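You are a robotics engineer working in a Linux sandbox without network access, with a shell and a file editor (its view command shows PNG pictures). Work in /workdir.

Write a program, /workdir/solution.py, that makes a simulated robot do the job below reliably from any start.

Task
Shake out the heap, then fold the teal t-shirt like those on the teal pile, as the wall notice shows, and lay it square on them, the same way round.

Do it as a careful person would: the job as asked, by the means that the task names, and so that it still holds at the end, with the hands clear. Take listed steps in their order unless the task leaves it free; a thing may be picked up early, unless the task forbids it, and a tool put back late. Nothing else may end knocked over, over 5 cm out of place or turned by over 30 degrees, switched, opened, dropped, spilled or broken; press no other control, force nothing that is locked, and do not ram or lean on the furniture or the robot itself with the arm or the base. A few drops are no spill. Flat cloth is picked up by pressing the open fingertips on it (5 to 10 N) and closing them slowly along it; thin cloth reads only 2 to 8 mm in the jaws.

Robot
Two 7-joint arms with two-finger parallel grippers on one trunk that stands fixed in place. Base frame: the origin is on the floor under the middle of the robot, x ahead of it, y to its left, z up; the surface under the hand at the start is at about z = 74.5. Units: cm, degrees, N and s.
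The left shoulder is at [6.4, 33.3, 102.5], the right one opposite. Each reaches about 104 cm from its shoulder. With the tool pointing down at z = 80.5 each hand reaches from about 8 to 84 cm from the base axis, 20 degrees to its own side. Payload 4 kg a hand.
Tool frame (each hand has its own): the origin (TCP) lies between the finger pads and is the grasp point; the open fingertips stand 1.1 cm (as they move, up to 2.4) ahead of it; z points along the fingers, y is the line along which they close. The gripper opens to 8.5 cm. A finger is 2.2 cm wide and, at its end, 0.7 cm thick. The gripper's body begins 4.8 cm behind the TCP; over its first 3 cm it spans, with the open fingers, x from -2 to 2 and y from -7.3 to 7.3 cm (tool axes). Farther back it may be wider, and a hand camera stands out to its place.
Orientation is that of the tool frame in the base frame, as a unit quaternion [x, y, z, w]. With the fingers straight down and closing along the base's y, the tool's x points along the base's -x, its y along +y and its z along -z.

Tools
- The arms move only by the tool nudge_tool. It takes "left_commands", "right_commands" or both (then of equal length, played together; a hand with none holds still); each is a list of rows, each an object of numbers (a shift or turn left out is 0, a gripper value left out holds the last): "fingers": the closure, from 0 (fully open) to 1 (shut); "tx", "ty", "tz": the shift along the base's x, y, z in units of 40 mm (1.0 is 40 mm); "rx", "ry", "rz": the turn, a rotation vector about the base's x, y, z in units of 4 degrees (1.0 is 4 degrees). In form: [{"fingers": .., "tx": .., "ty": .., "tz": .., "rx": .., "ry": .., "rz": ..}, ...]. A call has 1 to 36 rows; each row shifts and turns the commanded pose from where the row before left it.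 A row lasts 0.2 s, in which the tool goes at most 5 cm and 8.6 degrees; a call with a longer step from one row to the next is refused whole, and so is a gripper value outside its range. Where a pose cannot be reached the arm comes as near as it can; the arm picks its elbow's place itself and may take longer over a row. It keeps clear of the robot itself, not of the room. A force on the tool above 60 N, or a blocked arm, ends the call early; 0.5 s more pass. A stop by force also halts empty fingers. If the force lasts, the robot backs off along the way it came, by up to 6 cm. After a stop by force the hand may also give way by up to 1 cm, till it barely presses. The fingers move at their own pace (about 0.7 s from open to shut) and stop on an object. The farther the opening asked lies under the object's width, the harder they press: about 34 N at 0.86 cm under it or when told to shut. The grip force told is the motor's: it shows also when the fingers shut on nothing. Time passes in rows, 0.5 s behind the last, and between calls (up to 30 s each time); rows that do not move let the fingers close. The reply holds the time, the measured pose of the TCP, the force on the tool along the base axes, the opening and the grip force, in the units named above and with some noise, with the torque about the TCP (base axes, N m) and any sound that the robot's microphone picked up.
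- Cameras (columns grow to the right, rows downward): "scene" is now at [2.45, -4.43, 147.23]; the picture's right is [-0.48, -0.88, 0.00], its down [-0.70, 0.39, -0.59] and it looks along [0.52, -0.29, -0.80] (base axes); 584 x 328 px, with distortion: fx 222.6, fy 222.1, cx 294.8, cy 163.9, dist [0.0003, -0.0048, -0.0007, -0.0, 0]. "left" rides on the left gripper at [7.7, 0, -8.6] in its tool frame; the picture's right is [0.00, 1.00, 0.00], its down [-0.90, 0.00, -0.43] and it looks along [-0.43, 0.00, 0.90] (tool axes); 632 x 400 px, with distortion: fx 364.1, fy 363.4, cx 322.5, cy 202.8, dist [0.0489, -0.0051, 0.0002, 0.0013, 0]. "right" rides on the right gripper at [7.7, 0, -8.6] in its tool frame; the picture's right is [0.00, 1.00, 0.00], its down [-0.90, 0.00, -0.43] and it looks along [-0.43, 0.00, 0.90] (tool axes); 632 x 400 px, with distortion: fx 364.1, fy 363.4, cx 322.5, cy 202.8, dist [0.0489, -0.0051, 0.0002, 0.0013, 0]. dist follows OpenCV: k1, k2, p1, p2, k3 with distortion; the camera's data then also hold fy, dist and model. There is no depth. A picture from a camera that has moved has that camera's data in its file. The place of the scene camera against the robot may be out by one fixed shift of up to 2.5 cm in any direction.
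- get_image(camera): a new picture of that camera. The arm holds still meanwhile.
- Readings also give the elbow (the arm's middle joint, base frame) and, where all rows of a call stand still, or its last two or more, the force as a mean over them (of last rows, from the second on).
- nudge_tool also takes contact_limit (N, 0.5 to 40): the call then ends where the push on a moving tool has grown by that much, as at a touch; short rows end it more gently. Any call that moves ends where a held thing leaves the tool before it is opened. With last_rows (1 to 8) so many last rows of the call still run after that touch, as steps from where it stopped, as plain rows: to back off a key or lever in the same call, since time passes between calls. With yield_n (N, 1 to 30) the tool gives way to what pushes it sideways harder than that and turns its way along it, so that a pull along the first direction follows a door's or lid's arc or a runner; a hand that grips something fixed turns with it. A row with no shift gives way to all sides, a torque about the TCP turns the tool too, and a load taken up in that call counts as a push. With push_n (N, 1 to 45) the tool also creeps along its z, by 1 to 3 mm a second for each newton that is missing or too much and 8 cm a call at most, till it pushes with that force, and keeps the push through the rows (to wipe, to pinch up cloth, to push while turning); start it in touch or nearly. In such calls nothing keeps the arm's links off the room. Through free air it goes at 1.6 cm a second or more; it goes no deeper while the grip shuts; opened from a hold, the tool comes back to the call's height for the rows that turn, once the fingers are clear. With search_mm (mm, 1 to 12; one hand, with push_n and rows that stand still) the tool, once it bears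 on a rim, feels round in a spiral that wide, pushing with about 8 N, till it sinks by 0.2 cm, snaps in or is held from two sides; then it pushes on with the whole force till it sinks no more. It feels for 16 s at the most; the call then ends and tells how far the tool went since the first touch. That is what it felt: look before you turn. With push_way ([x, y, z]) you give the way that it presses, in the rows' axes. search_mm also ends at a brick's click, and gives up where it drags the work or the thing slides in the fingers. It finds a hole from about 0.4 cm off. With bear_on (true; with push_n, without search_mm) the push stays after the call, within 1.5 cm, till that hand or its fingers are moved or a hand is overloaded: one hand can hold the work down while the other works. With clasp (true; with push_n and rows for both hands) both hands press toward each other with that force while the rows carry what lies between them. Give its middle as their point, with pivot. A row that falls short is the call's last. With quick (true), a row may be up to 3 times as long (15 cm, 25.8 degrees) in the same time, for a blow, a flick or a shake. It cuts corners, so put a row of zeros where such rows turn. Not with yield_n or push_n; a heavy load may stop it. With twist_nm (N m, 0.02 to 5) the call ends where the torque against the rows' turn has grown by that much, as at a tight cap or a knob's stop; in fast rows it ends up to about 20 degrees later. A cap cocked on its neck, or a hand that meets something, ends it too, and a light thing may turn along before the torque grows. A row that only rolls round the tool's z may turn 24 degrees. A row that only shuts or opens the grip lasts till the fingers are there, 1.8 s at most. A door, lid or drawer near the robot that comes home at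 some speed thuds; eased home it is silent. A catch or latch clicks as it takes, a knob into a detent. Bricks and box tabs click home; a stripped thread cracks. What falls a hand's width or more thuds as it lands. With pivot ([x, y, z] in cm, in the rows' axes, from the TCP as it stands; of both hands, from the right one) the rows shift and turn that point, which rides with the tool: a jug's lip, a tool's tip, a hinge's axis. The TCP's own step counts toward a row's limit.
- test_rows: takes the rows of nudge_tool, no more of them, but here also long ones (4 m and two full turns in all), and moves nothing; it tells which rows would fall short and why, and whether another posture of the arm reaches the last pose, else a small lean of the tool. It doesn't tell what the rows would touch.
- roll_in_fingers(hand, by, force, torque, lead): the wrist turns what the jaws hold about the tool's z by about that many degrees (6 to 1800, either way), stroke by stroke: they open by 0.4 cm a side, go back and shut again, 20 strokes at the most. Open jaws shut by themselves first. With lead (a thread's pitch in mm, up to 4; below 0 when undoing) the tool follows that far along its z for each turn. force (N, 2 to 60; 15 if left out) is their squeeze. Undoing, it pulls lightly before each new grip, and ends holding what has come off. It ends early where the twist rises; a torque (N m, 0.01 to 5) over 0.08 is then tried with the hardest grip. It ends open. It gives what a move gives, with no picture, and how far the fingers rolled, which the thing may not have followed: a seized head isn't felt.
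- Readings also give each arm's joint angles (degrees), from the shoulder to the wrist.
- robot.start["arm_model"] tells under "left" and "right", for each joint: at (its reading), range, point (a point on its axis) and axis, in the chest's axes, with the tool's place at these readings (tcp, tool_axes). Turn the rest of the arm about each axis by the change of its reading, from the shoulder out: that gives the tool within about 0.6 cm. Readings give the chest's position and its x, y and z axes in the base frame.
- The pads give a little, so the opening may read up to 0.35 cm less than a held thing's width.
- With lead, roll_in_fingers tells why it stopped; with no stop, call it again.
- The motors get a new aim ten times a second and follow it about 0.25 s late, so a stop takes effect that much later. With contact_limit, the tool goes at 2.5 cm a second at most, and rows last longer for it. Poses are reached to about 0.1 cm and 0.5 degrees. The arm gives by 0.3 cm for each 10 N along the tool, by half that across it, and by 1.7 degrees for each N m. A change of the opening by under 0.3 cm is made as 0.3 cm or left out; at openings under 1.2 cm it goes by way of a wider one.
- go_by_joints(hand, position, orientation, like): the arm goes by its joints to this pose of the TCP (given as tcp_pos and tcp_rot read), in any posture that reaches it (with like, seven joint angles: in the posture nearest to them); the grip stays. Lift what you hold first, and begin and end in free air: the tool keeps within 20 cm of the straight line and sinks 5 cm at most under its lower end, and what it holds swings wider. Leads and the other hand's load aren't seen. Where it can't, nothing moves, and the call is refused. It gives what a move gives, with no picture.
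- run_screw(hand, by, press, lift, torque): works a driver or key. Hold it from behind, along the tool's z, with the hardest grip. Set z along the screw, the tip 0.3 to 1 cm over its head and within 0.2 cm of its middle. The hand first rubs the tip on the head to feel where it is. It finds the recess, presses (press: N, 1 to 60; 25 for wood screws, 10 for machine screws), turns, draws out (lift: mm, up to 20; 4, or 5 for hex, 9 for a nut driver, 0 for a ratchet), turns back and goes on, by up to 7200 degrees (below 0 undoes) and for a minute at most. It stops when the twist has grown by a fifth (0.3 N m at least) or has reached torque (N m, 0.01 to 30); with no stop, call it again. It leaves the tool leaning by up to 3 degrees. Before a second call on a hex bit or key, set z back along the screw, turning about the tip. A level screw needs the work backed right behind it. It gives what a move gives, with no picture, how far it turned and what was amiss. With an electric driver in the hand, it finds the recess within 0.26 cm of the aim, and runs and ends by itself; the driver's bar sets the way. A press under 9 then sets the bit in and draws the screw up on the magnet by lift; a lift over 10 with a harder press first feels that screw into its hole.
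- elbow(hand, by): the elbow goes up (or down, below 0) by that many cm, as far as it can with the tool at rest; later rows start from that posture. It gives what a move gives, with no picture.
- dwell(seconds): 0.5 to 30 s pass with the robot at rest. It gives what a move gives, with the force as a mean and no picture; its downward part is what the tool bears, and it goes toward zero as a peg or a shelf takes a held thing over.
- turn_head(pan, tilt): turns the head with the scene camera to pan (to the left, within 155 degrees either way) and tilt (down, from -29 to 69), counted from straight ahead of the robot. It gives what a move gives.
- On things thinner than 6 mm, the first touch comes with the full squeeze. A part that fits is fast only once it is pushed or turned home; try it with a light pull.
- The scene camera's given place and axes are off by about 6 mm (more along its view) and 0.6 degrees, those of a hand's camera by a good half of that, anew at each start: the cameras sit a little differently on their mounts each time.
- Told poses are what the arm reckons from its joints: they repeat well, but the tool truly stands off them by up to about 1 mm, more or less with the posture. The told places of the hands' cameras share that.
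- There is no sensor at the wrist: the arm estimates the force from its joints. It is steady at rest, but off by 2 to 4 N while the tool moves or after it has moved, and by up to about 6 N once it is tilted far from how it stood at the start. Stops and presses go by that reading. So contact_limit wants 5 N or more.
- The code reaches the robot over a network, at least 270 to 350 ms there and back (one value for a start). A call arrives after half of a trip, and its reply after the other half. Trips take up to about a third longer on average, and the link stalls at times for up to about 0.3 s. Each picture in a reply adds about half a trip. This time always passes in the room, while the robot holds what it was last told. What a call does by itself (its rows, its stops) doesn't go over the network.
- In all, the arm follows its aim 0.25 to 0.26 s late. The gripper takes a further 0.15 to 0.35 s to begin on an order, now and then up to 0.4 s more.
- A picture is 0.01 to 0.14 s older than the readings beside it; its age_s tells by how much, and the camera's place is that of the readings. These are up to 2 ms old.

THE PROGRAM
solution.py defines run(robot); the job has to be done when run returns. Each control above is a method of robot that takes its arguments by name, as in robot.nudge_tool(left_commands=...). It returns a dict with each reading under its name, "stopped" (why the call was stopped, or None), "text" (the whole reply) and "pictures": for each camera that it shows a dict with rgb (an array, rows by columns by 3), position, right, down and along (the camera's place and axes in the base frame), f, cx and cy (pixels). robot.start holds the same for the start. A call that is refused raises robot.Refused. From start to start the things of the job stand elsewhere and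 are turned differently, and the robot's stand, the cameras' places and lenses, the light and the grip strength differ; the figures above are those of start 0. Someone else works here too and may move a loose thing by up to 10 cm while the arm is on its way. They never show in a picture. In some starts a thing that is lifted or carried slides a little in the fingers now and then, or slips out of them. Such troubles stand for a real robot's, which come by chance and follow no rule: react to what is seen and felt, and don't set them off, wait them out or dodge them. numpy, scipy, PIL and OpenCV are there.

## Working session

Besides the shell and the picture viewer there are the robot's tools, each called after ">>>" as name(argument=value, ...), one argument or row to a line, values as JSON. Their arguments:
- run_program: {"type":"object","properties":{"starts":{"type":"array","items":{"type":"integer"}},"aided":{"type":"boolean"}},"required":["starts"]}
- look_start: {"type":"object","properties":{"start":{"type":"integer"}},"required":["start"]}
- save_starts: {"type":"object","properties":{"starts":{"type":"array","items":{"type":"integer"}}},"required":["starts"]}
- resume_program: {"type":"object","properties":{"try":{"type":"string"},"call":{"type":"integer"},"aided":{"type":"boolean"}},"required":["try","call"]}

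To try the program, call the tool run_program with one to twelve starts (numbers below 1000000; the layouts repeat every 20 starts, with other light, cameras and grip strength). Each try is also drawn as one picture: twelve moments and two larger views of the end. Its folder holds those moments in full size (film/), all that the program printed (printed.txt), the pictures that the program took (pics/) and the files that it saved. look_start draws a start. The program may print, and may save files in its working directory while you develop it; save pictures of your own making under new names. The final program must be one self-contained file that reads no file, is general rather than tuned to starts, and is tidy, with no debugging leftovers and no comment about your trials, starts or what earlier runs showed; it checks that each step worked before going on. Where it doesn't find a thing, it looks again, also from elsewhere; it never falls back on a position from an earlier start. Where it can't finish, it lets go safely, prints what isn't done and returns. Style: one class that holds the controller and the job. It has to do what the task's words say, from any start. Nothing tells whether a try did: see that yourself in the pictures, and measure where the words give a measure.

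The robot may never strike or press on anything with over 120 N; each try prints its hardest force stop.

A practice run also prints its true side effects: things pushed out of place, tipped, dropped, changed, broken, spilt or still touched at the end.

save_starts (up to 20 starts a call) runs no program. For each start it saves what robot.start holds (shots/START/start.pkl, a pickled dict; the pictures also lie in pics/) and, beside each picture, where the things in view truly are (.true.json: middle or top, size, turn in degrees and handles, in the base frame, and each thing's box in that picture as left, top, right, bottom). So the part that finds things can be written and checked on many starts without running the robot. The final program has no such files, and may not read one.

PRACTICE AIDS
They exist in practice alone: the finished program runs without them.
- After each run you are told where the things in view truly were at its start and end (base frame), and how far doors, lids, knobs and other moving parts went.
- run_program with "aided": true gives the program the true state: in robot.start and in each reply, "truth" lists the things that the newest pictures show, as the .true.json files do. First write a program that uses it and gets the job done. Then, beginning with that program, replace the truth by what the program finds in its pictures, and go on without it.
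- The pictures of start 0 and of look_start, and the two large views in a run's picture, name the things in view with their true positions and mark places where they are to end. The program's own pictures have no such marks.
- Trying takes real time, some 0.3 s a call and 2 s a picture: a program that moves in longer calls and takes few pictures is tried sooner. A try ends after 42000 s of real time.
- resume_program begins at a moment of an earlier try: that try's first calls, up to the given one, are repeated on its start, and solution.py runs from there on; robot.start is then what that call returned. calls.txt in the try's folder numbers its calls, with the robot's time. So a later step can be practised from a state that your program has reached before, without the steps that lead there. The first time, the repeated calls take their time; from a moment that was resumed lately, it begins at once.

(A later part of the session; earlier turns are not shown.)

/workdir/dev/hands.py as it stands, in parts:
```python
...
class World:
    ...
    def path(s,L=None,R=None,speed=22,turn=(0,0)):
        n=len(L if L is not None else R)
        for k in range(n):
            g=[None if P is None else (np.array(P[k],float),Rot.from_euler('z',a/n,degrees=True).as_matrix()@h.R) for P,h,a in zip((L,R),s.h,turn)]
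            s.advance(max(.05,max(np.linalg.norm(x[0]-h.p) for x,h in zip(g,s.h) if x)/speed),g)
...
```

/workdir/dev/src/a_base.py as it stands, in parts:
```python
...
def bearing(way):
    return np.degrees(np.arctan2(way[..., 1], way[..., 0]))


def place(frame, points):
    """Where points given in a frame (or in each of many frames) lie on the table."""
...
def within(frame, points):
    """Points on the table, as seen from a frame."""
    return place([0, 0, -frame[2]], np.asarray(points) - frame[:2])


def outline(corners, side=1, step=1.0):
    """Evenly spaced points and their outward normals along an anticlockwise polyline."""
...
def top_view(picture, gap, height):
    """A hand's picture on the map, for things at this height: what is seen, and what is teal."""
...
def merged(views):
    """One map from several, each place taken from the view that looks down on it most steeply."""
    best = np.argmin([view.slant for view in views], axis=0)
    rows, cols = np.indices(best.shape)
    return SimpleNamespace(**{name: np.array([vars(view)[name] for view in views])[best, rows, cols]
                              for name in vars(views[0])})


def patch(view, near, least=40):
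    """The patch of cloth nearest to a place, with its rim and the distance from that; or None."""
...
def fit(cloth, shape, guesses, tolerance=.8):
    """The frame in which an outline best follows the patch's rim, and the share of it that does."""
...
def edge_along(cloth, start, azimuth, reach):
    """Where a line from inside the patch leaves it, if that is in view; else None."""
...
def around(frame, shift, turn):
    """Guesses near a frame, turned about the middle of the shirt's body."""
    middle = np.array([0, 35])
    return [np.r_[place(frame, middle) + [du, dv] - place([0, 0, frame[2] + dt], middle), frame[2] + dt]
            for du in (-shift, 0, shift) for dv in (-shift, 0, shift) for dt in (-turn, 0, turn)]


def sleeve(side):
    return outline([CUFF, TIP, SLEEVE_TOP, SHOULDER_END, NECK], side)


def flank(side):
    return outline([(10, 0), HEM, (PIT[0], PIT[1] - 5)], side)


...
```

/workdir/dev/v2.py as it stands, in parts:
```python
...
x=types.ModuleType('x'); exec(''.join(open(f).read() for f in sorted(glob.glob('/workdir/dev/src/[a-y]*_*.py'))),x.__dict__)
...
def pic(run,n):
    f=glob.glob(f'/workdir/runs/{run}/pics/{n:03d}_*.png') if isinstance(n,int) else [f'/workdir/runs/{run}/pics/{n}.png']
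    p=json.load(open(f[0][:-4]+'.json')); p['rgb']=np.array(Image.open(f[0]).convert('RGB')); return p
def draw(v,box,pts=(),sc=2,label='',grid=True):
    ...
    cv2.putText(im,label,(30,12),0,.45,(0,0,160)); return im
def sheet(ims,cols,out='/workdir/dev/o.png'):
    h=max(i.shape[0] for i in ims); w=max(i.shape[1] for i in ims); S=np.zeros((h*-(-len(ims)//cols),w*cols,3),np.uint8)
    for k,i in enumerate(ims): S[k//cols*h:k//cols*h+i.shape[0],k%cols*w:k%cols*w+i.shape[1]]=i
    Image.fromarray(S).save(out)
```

```bash
cd /workdir/dev; cat > seq.py <<'E'
"""seq.py RUN cols scale [from]: right-hand pictures (+left with L) of a run, cropped"""
import sys,glob,cv2,numpy as np,os
run=glob.glob('/workdir/runs/'+sys.argv[1])[0]; cols=int(sys.argv[2]); sc=float(sys.argv[3]); ns=sys.argv[4:]
fs=[f for n in ns for f in glob.glob(f'{run}/pics/{int(n):03d}_*.png')]
ims=[]
for f in fs:
    a=cv2.imread(f); a=(255*(a/255)**.75).astype(np.uint8); b=np.zeros((400,632,3),np.uint8); b[:a.shape[0],:a.shape[1]]=a
    b=cv2.resize(b,None,fx=sc,fy=sc,interpolation=cv2.INTER_AREA if sc<1 else cv2.INTER_CUBIC); cv2.putText(b,os.path.basename(f)[:-4],(3,14),0,.5,(0,0,200),1); ims.append(b)
ims+=[ims[0]*0]*(-len(ims)%cols)
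cv2.imwrite(os.environ.get('O','/workdir/dev/o.png'),np.vstack([np.hstack(ims[i:i+cols]) for i in range(0,len(ims),cols)]))
E
O=/tmp/a.png python3 seq.py 026_start0 4 .78 32 41 43 52 54 60 62 66 67 70 71 74 79 100 101 107; O=/tmp/b.png python3 seq.py 026_start1 4 .78 32 41 43 52 54 60 62 67 68 71 72 75 80 101 102 104;  O=/tmp/c.png python3 seq.py 026_start3 4 .78 34 42 44 53 55 61 63 67 68 71 72 74 79 97 99 105; cut -c1-210 ../runs/026_start1/log.txt | sed -n '24,200p' | grep -v joints | sed 's/ q[-0-9,]*//g'
```

```text
#20[58.5|1395] look<lay_by_a_side(22) L[-33.9  59.7  19.5] F[ 1 -1  0] g0.47 R[29.5 69.4 20.9] F[0 1 1] g0.68
#21[63.8|1590] look<lay_by_a_side(22) L[-34.   48.9   4.1] F[ 0 -1  0] g0.47 R[-2.1 71.9 51. ] F[ 0  0 -1] g8.53
#22 pic right shirt [[-35.0, 47.7, 3.6], [-10.5, 73.7, 0.4], [33.2, 57.5, 1.0], [-20.7, 79.5, 0.1]] neck [15.6 70.9  0.2] open 0.42 top 7.7
   fit lay_by_a_side [-29.1  20.6 -41.6] 0.97
#23[68.1|1731] pinch<lay_by_a_side(14) R[-12.9  79.2  -0. ] F[ 1 -1  8] g5.55
#24[70.3|1809] pinch<lay_by_a_side(6) R[-12.6  78.8   1.2] F[0 2 1] g1.77
   ! stopped in row 6 (right hand): the held thing left the tool; the commanded pose is now the measured one
#25[71.3|1842] pinch<lay_by_a_side(1) R[-12.7  79.1   1.9] F[ 0  0 -2] g0.19
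== lay_face_down
#26[78.6|2056] look<find_side(31) L[ 1.6 49.4 15.2] F[1 1 0] g0.43 R[16.  96.6 16.6] F[0 0 0] g0.19
#27[86.4|2198] look<find_side(31) L[-34.   38.1  16. ] F[0 1 0] g4.43 R[-14.9  54.1  51.1] F[ 2  0 -3] g8.49
#28 pic right shirt [[12.2, 45.7, -6.8], [-20.7, 50.4, 3.0], [-24.9, 94.2, 0.2], [24.3, 92.1, 2.1]] neck [  4.6 105.7   0.2] open 0.81 top 3.3
#29[90.4|2210] look<find_side(9) R[-8.7 93.2 51.1] F[ 1  2 -2] g8.49
#30 pic right
   fit find_side [-0.1 47.4 -1.1] 0.84
   fit find_side [ -6.   41.2 -10.5] 0.83
#31[94.8|2248] pinch<lay_face_down(14) L[-21.2  51.2   0.2] F[ 1 -1  6] g4.50 R[-22.3 100.2   0.3] F[2 1 8] g5.52
#32[97.5|2364] pinch<lay_face_down(6) L[-21.3  50.9   1.5] F[-1 -1 -1] g0.43 R[-22.1 100.    1.5] F[1 2 0] g0.37
#33[102.6|2510] lay_face_down(20) L[16.4 55.2 57.7] F[ 3  0 -3] g0.40 R[ 31.1 103.7  64.7] F[1 1 0] g0.37
#34[107.3|2616] lay_face_down(19) L[-32.   54.9   3.7] F[2 0 0] g0.40 R[-37.4 106.2   4.7] F[1 2 0] g0.37
== fold_right_side
#35[115.4|2731] look<find_side(32) L[-34.   38.1  16. ] F[ 0  0 -1] g3.53 R[ 2.5 54.2 51.8] F[ 1  1 -1] g8.53
#36 pic right shirt [[11.6, 50.2, 0.2], [-13.9, 54.2, 2.6], [-19.8, 106.2, 1.1], [20.6, 103.4, 0.8]] neck [-14.4 115.    0.2] open 0.73 top 3.6
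#37[119.3|2741] look<find_side(9) R[ 4.4 93.9 51. ] F[ 0  2 -1] g8.53
#38 pic right
   fit find_side [-10.2  49.7   1.9] 0.98
   fit find_side [-4.8 48.8  8.1] 0.97
#39[123.9|2766] pinch<fold_right_side(15) L[11.1 53.7  0.4] F[ 2 -1  5] g4.53 R[ 21.  102.4   0.1] F[0 2 5] g4.56
#40[126.5|2832] pinch<fold_right_side(6) L[11.  53.8  1.2] F[ 0  0 -1] g0.25 R[ 21.2 102.4   1.1] F[-1  3 -1] g0.28
== fold_hem
#41[133.8|2952] look<fold_hem(31) L[-34.   37.9  16.1] F[ 1 -1 -1] g3.53 R[-11.4  94.   51. ] F[2 2 0] g8.49
#42 pic right shirt [[-3.7, 49.4, 1.6], [-13.0, 54.3, 2.5], [-18.7, 106.0, 1.1], [-16.3, 102.0, 3.3]] neck [-13.2 115.    0.2] open 0.52 top 3.9
#43[137.5|2963] look<fold_hem(8) R[-11.6  56.1  50.9] F[0 1 0] g8.49
#44 pic right
   box fold_hem [-10.7  83.2   1.5] [28.2, 67.02]
#45[142.4|2992] pinch<fold_hem(17) L[-21.   50.3  -0.2] F[0 0 1] g4.03 R[ 2.4 50.7  0.1] F[0 0 8] g4.09
#46[143.5|3024] bear<pinch(1) L[-21.1  50.3  -0.2] F[ 1 -1  4] g4.03
#47[146.3|3122] pinch<fold_hem(6) L[-21.   50.3   1.5] F[ 1  0 -1] g0.25 R[ 2.5 50.8  2.1] F[-1  1 -1] g0.31
#48 pic left shirt [[-2.8, 48.4, 3.5], [-12.9, 52.3, 1.8], [-18.7, 104.4, 1.1], [-16.3, 100.2, 3.3]] neck [-13.  113.4   0.2] open 0.52 top 3.9
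#49 pic right shirt [[-2.8, 48.3, 3.5], [-12.9, 52.3, 1.8], [-18.7, 104.4, 1.1], [-16.3, 100.2, 3.3]] neck [-13.  113.4   0.2] open 0.52 top 3.9
#50[153.2|3334] fold_hem(20) L[-22.   71.9   1.9] F[-1 -2  0] g0.25 R[ 2.  72.   2.4] F[0 0 1] g0.31
#51 pic left shirt [[-3.7, 73.5, 4.6], [-15.1, 69.2, 1.9], [-16.7, 76.2, 1.1], [-14.6, 72.3, 2.3]] neck [-10.7  84.9   0.2] open 0.29 top 4.6
#52 pic right
== fetch_pile
#53[161.5|3454] look<find_package(28) L[-34.   38.   16.1] F[ 1 -1 -1] g3.04 R[-18.   62.5  51. ] F[ 1  0 -1] g8.53
#54 pic right shirt [[-4.2, 75.9, 1.3], [-15.0, 69.3, 1.9], [-16.6, 76.3, 1.1], [-14.6, 72.3, 2.5]] neck [-10.7  84.9   0.2] open 0.29 top 4.4
   box find_package [-9.8 67.4 -0.5] [28.83, 39.23]
#55[166.4|3481] slide_package<fetch_pile(17) R[-21.8  68.4  -0.4] F[1 0 3] g8.53
#56[168.4|3537] slide_package<fetch_pile(6) R[-35.9  69.5  -0.7] F[3 0 5] g8.59
#57[172.4|3578] look<find_package(15) R[-24.   62.6  50.6] F[1 1 0] g8.53
#58 pic right shirt [[-17.5, 76.4, 1.3], [-28.6, 70.3, 1.8], [-29.8, 77.4, 1.1], [-28.1, 73.2, 2.5]] neck [-23.3  85.7   0.2] open 0.3 top 4.5
   box find_package [-23.8  68.3  -3.5] [29.06, 39.06]
#60[179.3|3594] look<find_pile(19) R[64.1 72.5 50.9] F[ 1  0 -2] g8.53
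#61 pic right
   fit find_pile [63.9 78.3  0.4] 0.9
#63[189.4|3616] push_pile<move_pile(20) R[76.5 81.1 -0.4] F[ 1  1 -1] g8.53
#64[194.1|3640] push_pile<move_pile(19) R[32.  67.2 -0.8] F[0 0 0] g8.53
#65[198.9|3651] look<find_pile(16) R[12.9 58.6 50.9] F[ 0  2 -2] g8.53
#66 pic right
   fit find_pile [13.2 66.  -1.2] 0.81
#67[205.4|3673] push_pile<move_pile(24) R[25.9 64.9 -0.8] F[0 0 0] g8.53
#68[209.5|3685] look<find_pile(16) R[ 6.8 58.9 51. ] F[1 1 0] g8.49
#69 pic right
   fit find_pile [ 7.1 64.8 -1.9] 0.81
== turn_over
#70[213.2|3695] look<turn_over(7) R[-23.7  62.4  51. ] F[ 0  2 -1] g8.53
#71 pic right
#72[217.5|3724] pinch<turn_over(14) L[-38.8  54.2   0.6] F[ 2 -1  5] g5.08 R[-33.8  81.4   0.6] F[0 1 5] g5.05
#73[218.6|3752] bear<pinch(1) L[-38.9  54.2   0.5] F[ 2 -1 12] g5.15 R[-34.2  81.5   0.4] F[-2  1  9] g5.12
#74[220.7|3815] pinch<turn_over(6) L[-38.5  53.9   1. ] F[1 1 5] g0.40 R[-33.1  81.4   0.8] F[0 0 1] g0.31
#75 pic left shirt [[-18.4, 76.4, 1.3], [-29.8, 70.6, 1.8], [-30.8, 77.7, 1.2], [-29.3, 73.4, 2.6]] neck [-24.2  85.8   0.2] open 0.3 top 4.4 pile [ 7.2 64.8 -1. ] [ 7.7 65.3 -3. ]
#76 pic right
#77[226.9|4040] turn_over(18) L[19.4 49.8  6.2] F[1 0 2] g0.40 R[20.2 77.3  6.4] F[-1  0  2] g0.28
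#78 pic left shirt [[2.3, 73.4, 5.2], [5.4, 59.3, 4.9], [-0.5, 69.4, 4.0], [1.6, 64.4, 5.0]] neck [10.3 82.   4.1] open 0.28 top 8.8 pile [ 7.2 64.8 -1. ] [ 7.7 65.3 -3. ]
#79 pic right
#80[230.7|4167] look<find_package(25) L[20.6 49.9  6.8] F[ 1 -1 -1] g1.80 R[22.4 77.4  6.6] F[-1  1  1] g1.80
   ! left hand out of reach, approached as far as the arm can: row 5 (row 5: the arm would meet the other arm; short by 1.0 cm and 0.0 degrees)
ERROR a place is out of reach
```

View /tmp/a.png

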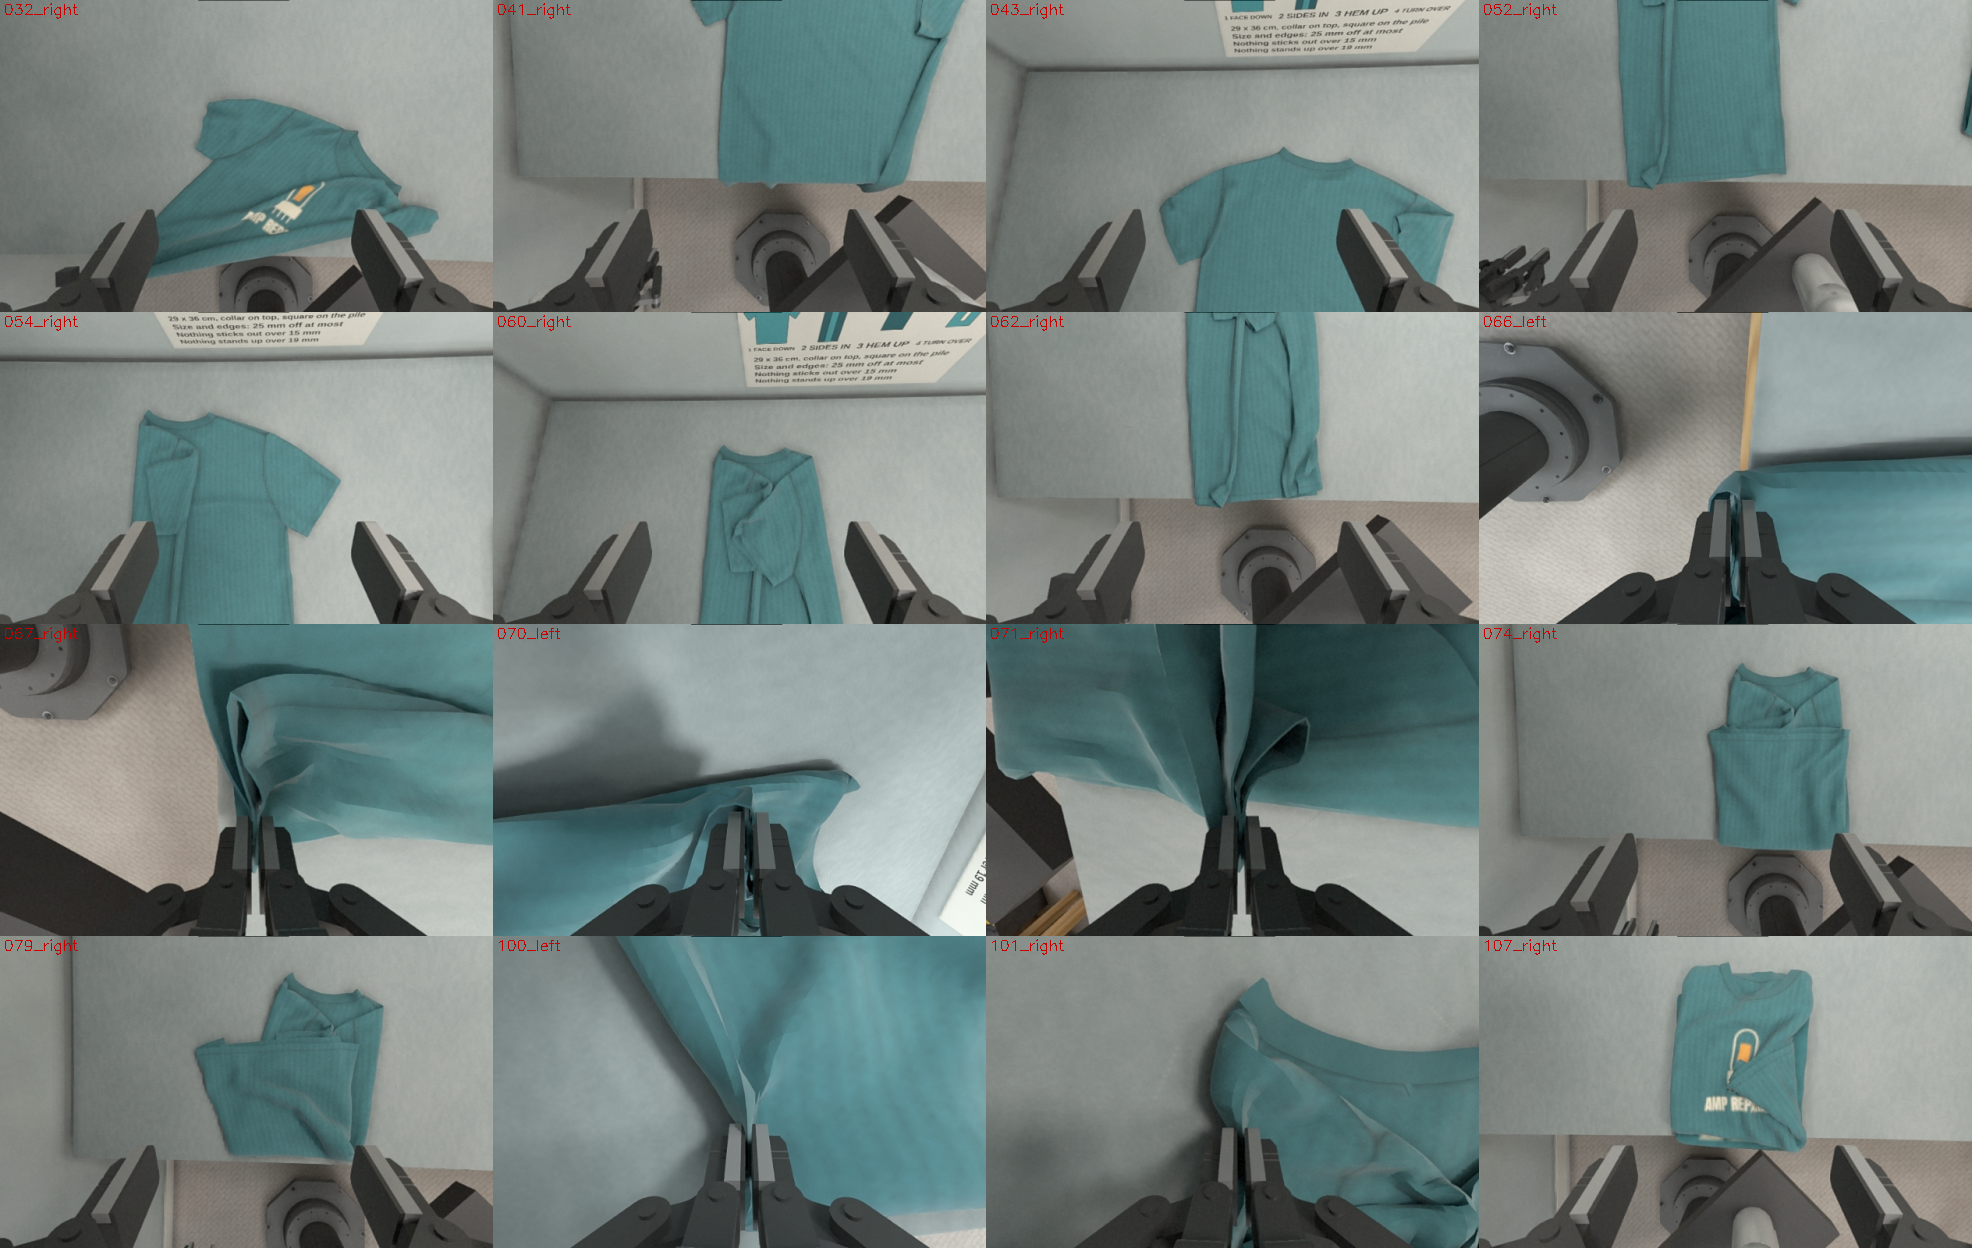

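View /tmp/b.png

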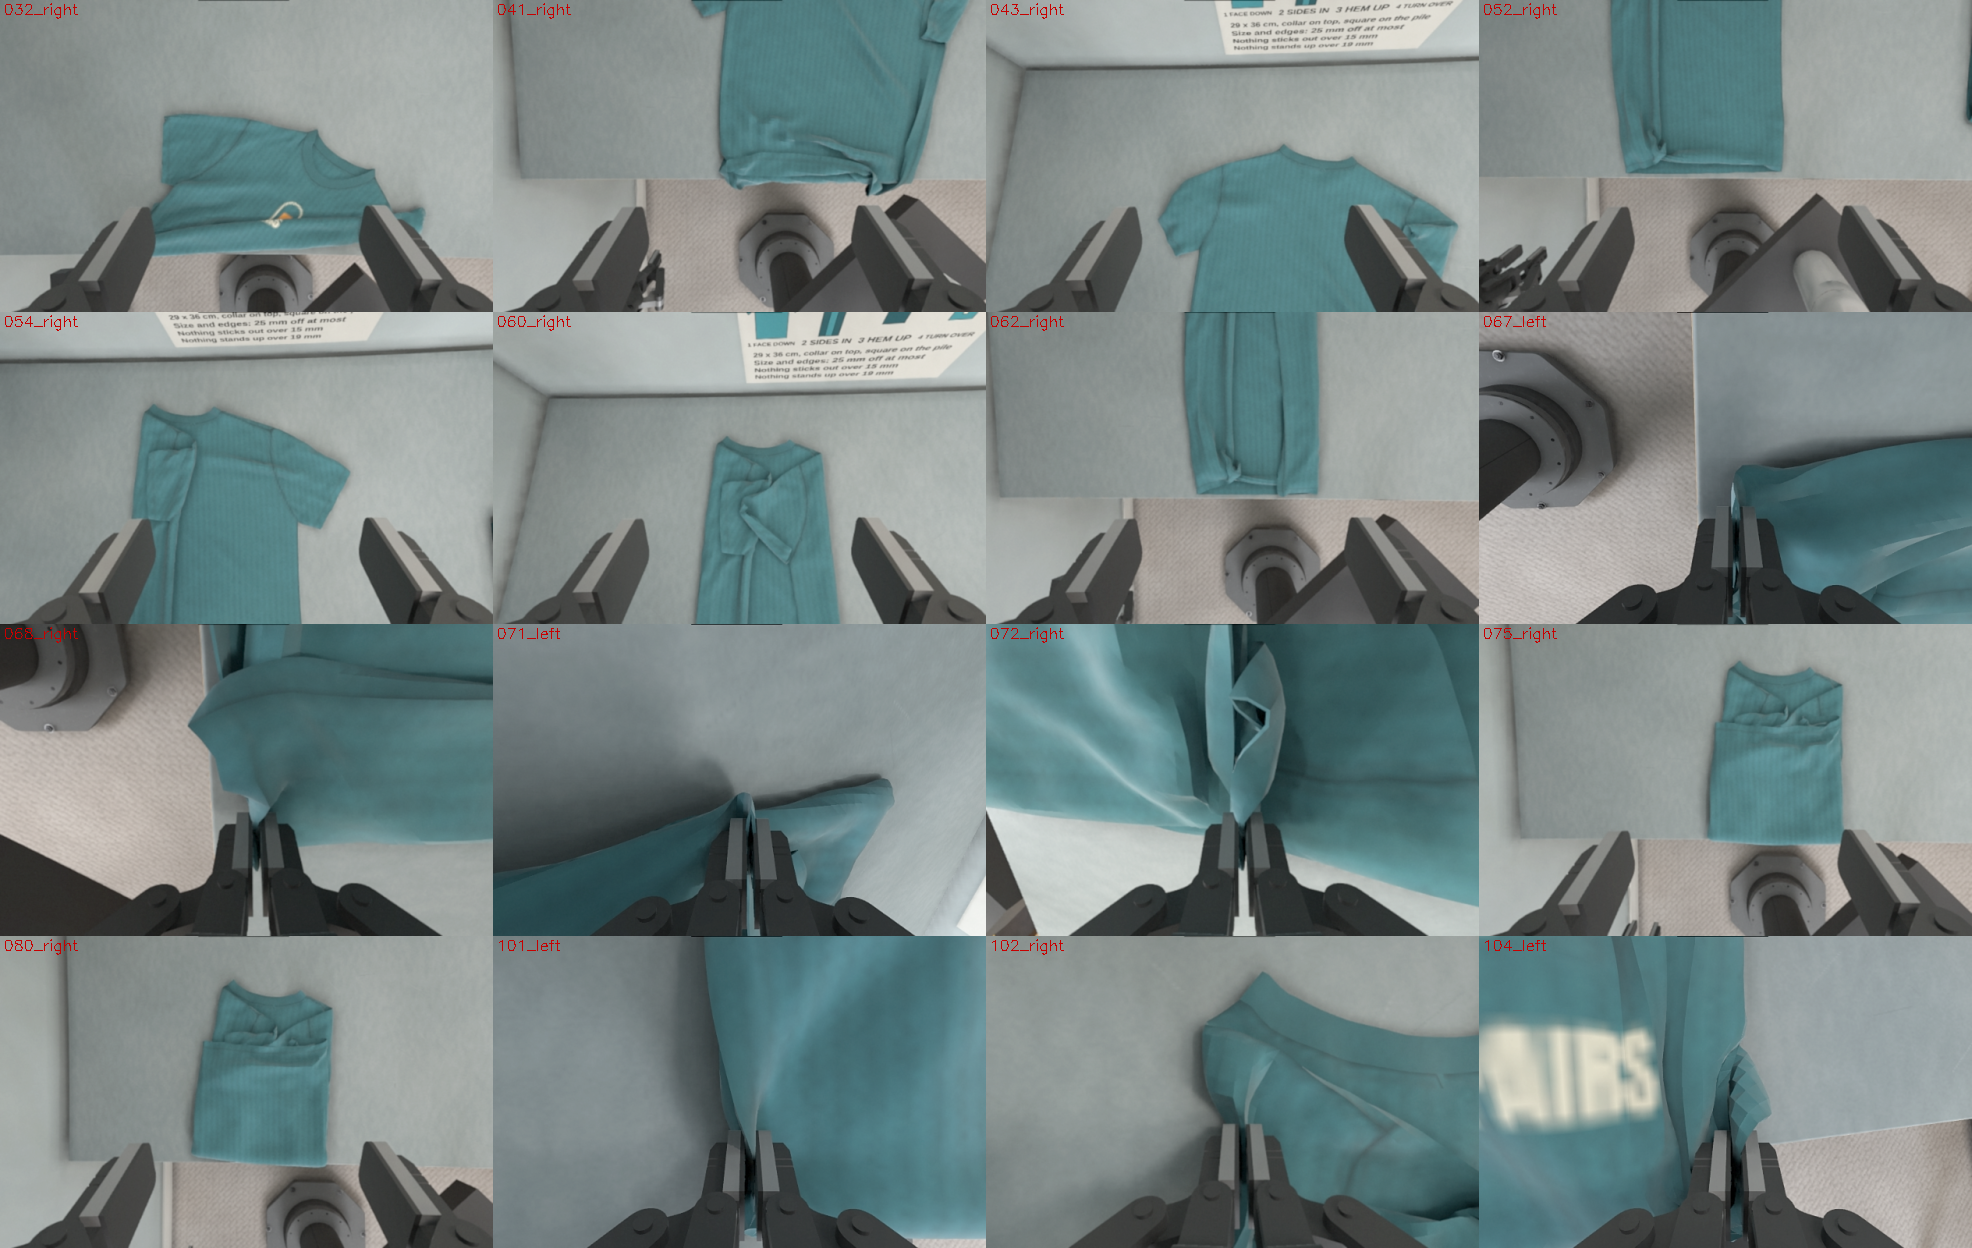

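View /tmp/c.png

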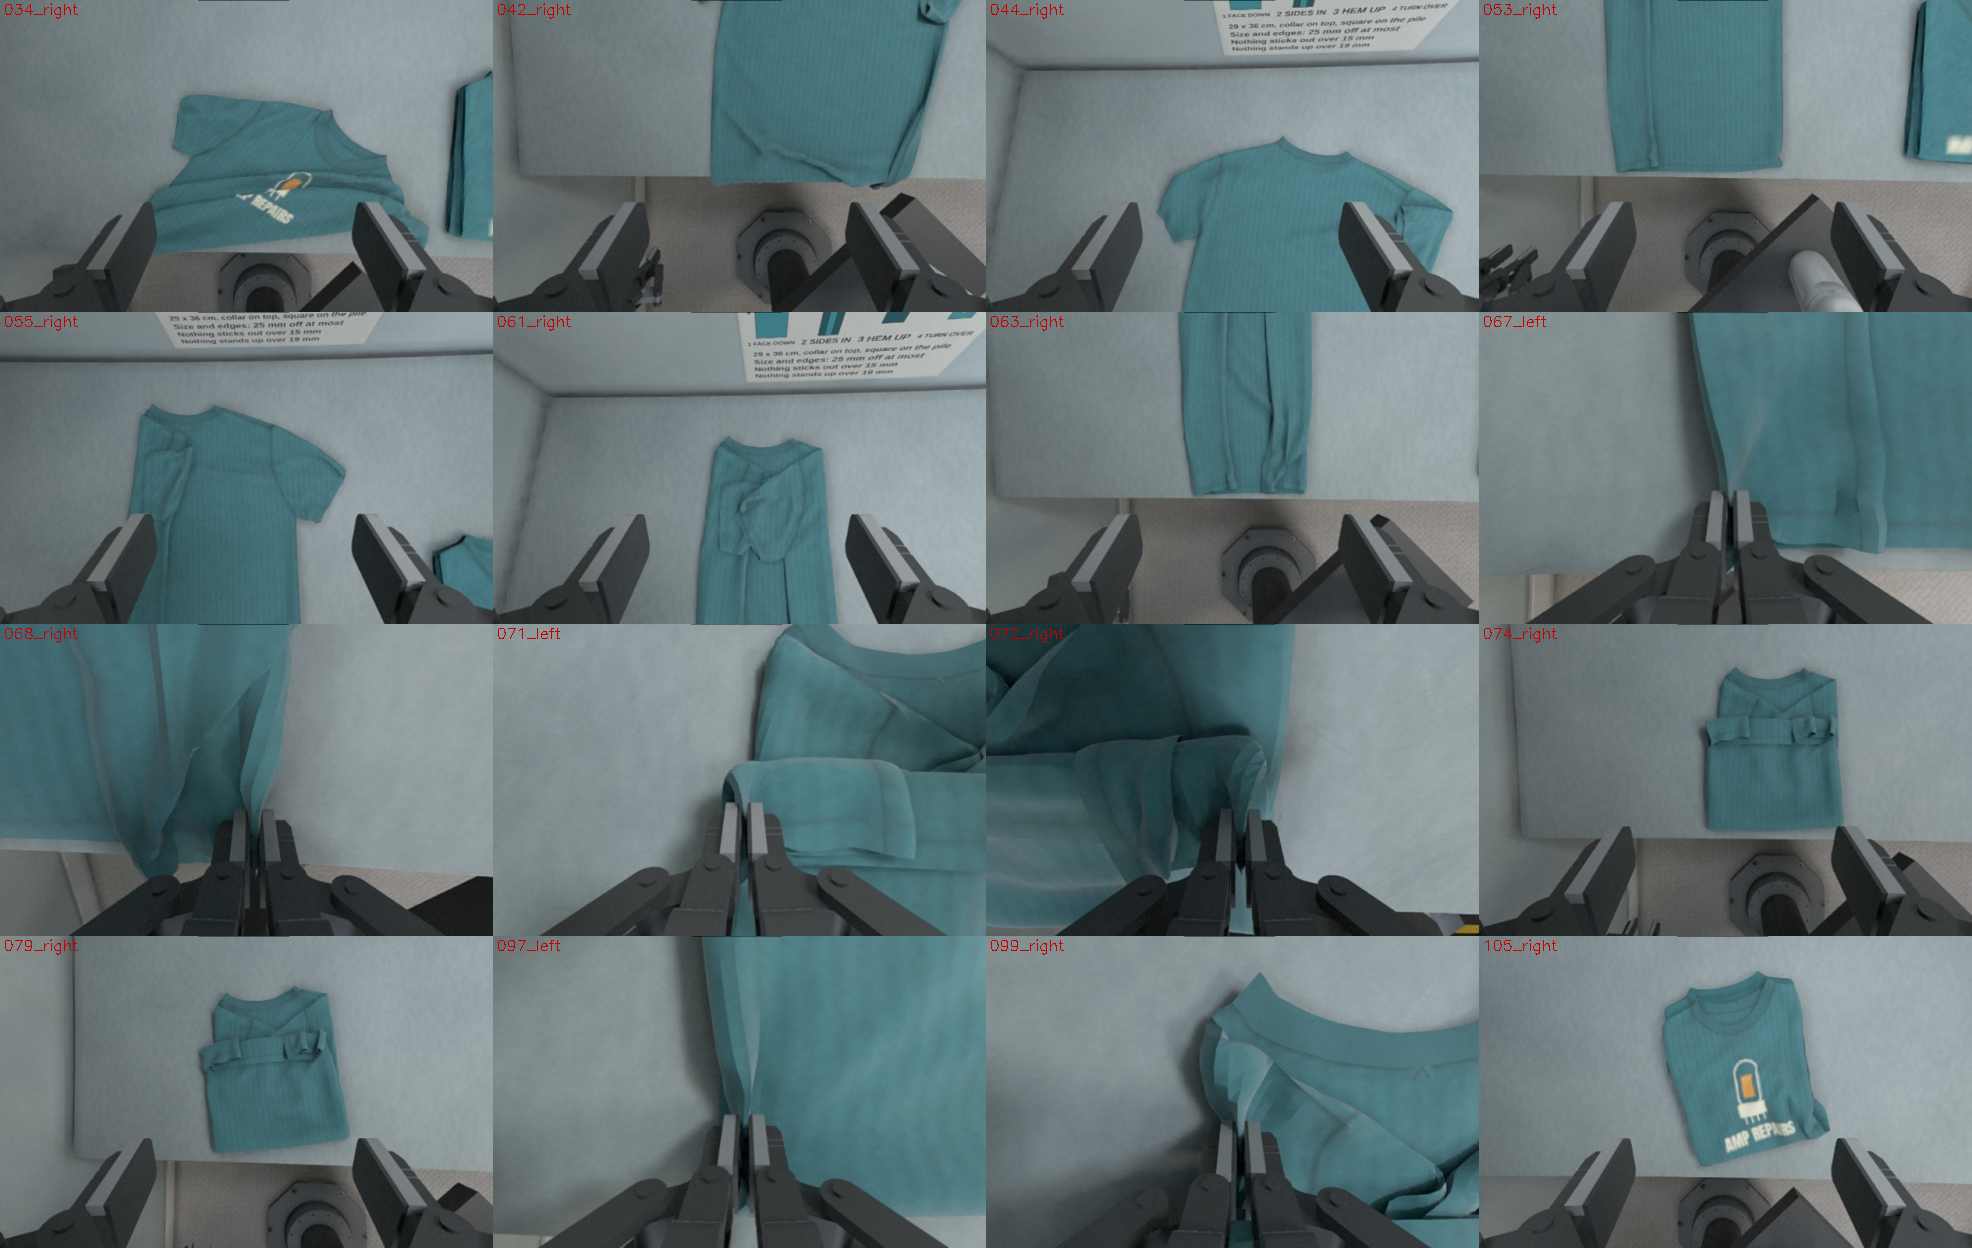

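```bash
cd /workdir/dev; cut -c1-210 ../runs/026_start3/log.txt | sed -n '27,200p' | grep -v joints | sed 's/ q[-0-9,]*//g' | grep -E "pic .*shirt|box|fit|turn_over|fold_hem|==" ; python3 - <<'E'
from v2 import *
ims=[]
for r,a,b,c_,d in (('026_start0',52,54,60,62),('026_start1',52,54,60,62),('026_start3',53,55,61,63)):
    v=x.merged([x.top_view(pic(r,n),8.5,.4) for n in (a,b)]); c=x.patch(v,(-10,80))
    body,_=x.fit(c,x.flank(1),x.around(x.LAID,5,8)); arm,_=x.fit(c,x.sleeve(1),x.around(body,3,8))
    hem=x.place(body,x.HEM); nk=x.place(arm,x.NECK); t=x.bearing(nk-hem)-x.bearing(np.subtract(x.NECK,x.HEM)); F=np.r_[hem-x.place([0,0,t],x.HEM),t]
    ys=(2,10,20,30,40,50,56)
    print(r,F,np.linalg.norm(nk-hem).round(1),'left',np.array([x.within(F,x.edge_along(c,x.place(F,[0,y]),t+180,25))[0] for y in ys]),'right',np.array([x.within(F,x.edge_along(c,x.place(F,[0,y]),t,45))[0] for y in ys]))
    v2_=x.merged([x.top_view(pic(r,n),8.5,.8) for n in (c_,d)]); c2=x.patch(v2_,(-10,80))
    print('   strip left',np.array([x.within(F,x.edge_along(c2,x.place(F,[0,y]),t+180,25))[0] for y in ys]),'right',np.array([x.within(F,x.edge_along(c2,x.place(F,[0,y]),t,45))[0] for y in ys]))
    half=np.array([(0,0),x.HEM,x.PIT,x.CUFF,x.TIP,x.SLEEVE_TOP,x.SHOULDER_END,x.NECK]); 
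    ims.append(draw(v,(-32,30,44,121),[x.place(F,x.outline(half)[0])],sc=2.2,label=r)); ims.append(draw(v2_,(-32,12,44,121),[],sc=2.2,label=r))
sheet([np.hstack(ims[0:2]),np.hstack(ims[2:4]),np.hstack(ims[4:6])],2)
E
```

```text
#24 pic right shirt [[-34.9, 46.1, 6.3], [-7.2, 74.7, 0.6], [33.6, 53.2, 0.2], [-16.5, 82.7, 0.1]] neck [18.4 74.5  0.2] open 0.47 top 7.4
   fit lay_by_a_side [-23.9  24.2 -39.4] 0.85
== lay_face_down
#29 pic right shirt [[14.8, 45.1, -5.6], [-23.2, 47.0, -1.0], [-26.1, 97.7, 0.1], [24.2, 94.8, 0.6]] neck [  4.4 107.1   0.2] open 0.84 top 3.1
   fit find_side [-2.3 46.7 -3.3] 0.94
   fit find_side [ -8.1  43.6 -12.3] 0.83
== fold_right_side
#37 pic right shirt [[12.6, 51.5, 1.0], [-16.5, 51.1, 2.1], [-19.7, 106.1, 1.2], [20.6, 103.3, 1.4]] neck [-14.1 115.2   0.2] open 0.74 top 3.3
   fit find_side [-9.8 50.3  2. ] 0.96
   fit find_side [-5.4 50.   7.5] 0.98
== fold_hem
#42[141.4|2942] look<fold_hem(31) L[-34.  38.  16.] F[-1  1  2] g3.51 R[-11.5  93.9  51. ] F[-1  1  0] g8.51
#43 pic right shirt [[-6.4, 50.3, 2.0], [-14.6, 51.1, 2.0], [-18.6, 105.7, 1.2], [-15.9, 101.0, 4.6]] neck [-12.7 114.7   0.2] open 0.51 top 4.6
#44[144.5|2950] look<fold_hem(8) R[-11.4  56.1  51.1] F[-1  0  0] g8.51
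   box fold_hem [-11.4  83.4   1. ] [27.84, 66.51]
#46[149.0|2975] pinch<fold_hem(14) L[-22.7  52.4   0.5] F[0 1 5] g4.51 R[ 1.3 52.3 -0. ] F[ 0  0 11] g4.59
#47[151.2|3047] pinch<fold_hem(6) L[-22.4  52.4   2.2] F[1 1 0] g0.30 R[ 1.5 52.4  1.8] F[-2  2  0] g0.41
#48 pic left shirt [[-3.8, 49.4, 2.3], [-16.3, 50.6, 2.7], [-18.6, 105.7, 1.2], [-15.8, 101.0, 4.6]] neck [-12.7 114.7   0.2] open 0.51 top 4.6
#49 pic right shirt [[-3.8, 49.4, 2.3], [-16.4, 50.5, 2.7], [-18.6, 105.7, 1.2], [-15.8, 101.0, 4.6]] neck [-12.7 114.7   0.2] open 0.51 top 4.6
#50[157.5|3252] fold_hem(21) L[-23.2  72.    5.2] F[1 1 2] g0.30 R[ 1.3 72.   5. ] F[-1  0  0] g0.41
#51 pic left shirt [[-2.8, 70.9, 7.0], [-16.9, 70.5, 5.2], [-17.1, 75.2, 1.1], [-14.9, 72.3, 2.9]] neck [-11.4  84.2   0.2] open 0.28 top 8.1
== fetch_pile
#54 pic right shirt [[-4.9, 71.1, 5.0], [-16.9, 71.3, 4.5], [-17.2, 75.3, 0.9], [-15.2, 72.3, 2.5]] neck [-11.4  84.2   0.2] open 0.28 top 6.9
   box find_package [-10.6  68.6   1.5] [29.01, 35.1]
#58 pic right shirt [[-18.1, 72.7, 4.4], [-30.4, 71.8, 4.5], [-30.0, 75.7, 0.9], [-27.9, 72.9, 2.2]] neck [-25.1  85.1   0.2] open 0.28 top 6.7
   box find_package [-23.   69.8   9.5] [29.32, 35.0]
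   fit find_pile [53.1 71.4 -0.8] 0.83
   fit find_pile [13.7 75.1 10.3] 0.77
   fit find_pile [ 7.5 75.  10.3] 0.78
== turn_over
#68[211.2|3603] look<turn_over(7) R[-23.   63.7  51. ] F[-1 -1  1] g8.51
#70[215.6|3633] pinch<turn_over(14) L[-34.4  54.7   0.6] F[-1  1  6] g5.51 R[-34.8  78.4   0.5] F[-1 -1  5] g5.59
#72[218.7|3734] pinch<turn_over(6) L[-34.   54.7   1.1] F[-1  4  6] g0.41 R[-34.   78.5   0.9] F[-2  1  2] g0.37
#73 pic left shirt [[-19.4, 72.7, 4.4], [-31.6, 71.6, 4.7], [-31.1, 75.9, 1.5], [-29.1, 73.0, 2.2]] neck [-26.7  85.1   0.2] open 0.27 top 6.7 pile [ 7.9 75.  12. ] [ 7.8 75.  10. ]
#75[224.9|3958] turn_over(17) L[21.7 62.7  7.5] F[0 3 1] g0.41 R[17.4 85.9  7.9] F[0 0 2] g0.37
#76 pic left shirt [[-4.6, 74.3, 4.1], [0.4, 70.5, 4.1], [5.7, 73.7, 4.1], [7.6, 73.3, 4.3]] neck [ 6.9 87.5  4.1] open 0.25 top 9.2 pile [ 7.9 75.  12. ] [ 7.8 75.  10. ]
#77 pic right shirt [[-4.6, 74.3, 4.1], [0.4, 70.5, 4.1], [5.7, 73.7, 4.1], [7.6, 73.3, 4.3]] neck [ 6.9 87.5  4.1] open 0.25 top 9.3 pile [ 7.9 75.  12. ] [ 7.8 75.  10. ]
#79 pic right shirt [[-4.6, 74.3, 4.1], [0.4, 70.5, 4.1], [5.7, 73.7, 4.1], [7.6, 73.3, 4.4]] neck [ 6.7 87.5  4.1] open 0.27 top 8.8
   box find_package [ 7.9 73.9 15.5] [30.32, 38.29]
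026_start0 [-9.7 48.8  4.9] 68.0 left [-14.1 -14.2 -13.6 -13.2 -12.2 -11.2 -10.4] right [22.4 22.6 22.4 22.8 29.5 34.  27.5]
   strip left [-13.  -13.  -12.6 -12.1 -11.3 -10.2  -9.4] right [15.4 15.  15.9 16.2 15.8 15.4 15.2]Traceback (most recent call last):
  File "<stdin>", line 8, in <module>
  File "<string>", line 64, in within
TypeError: unsupported operand type(s) for -: 'NoneType' and 'float'
```

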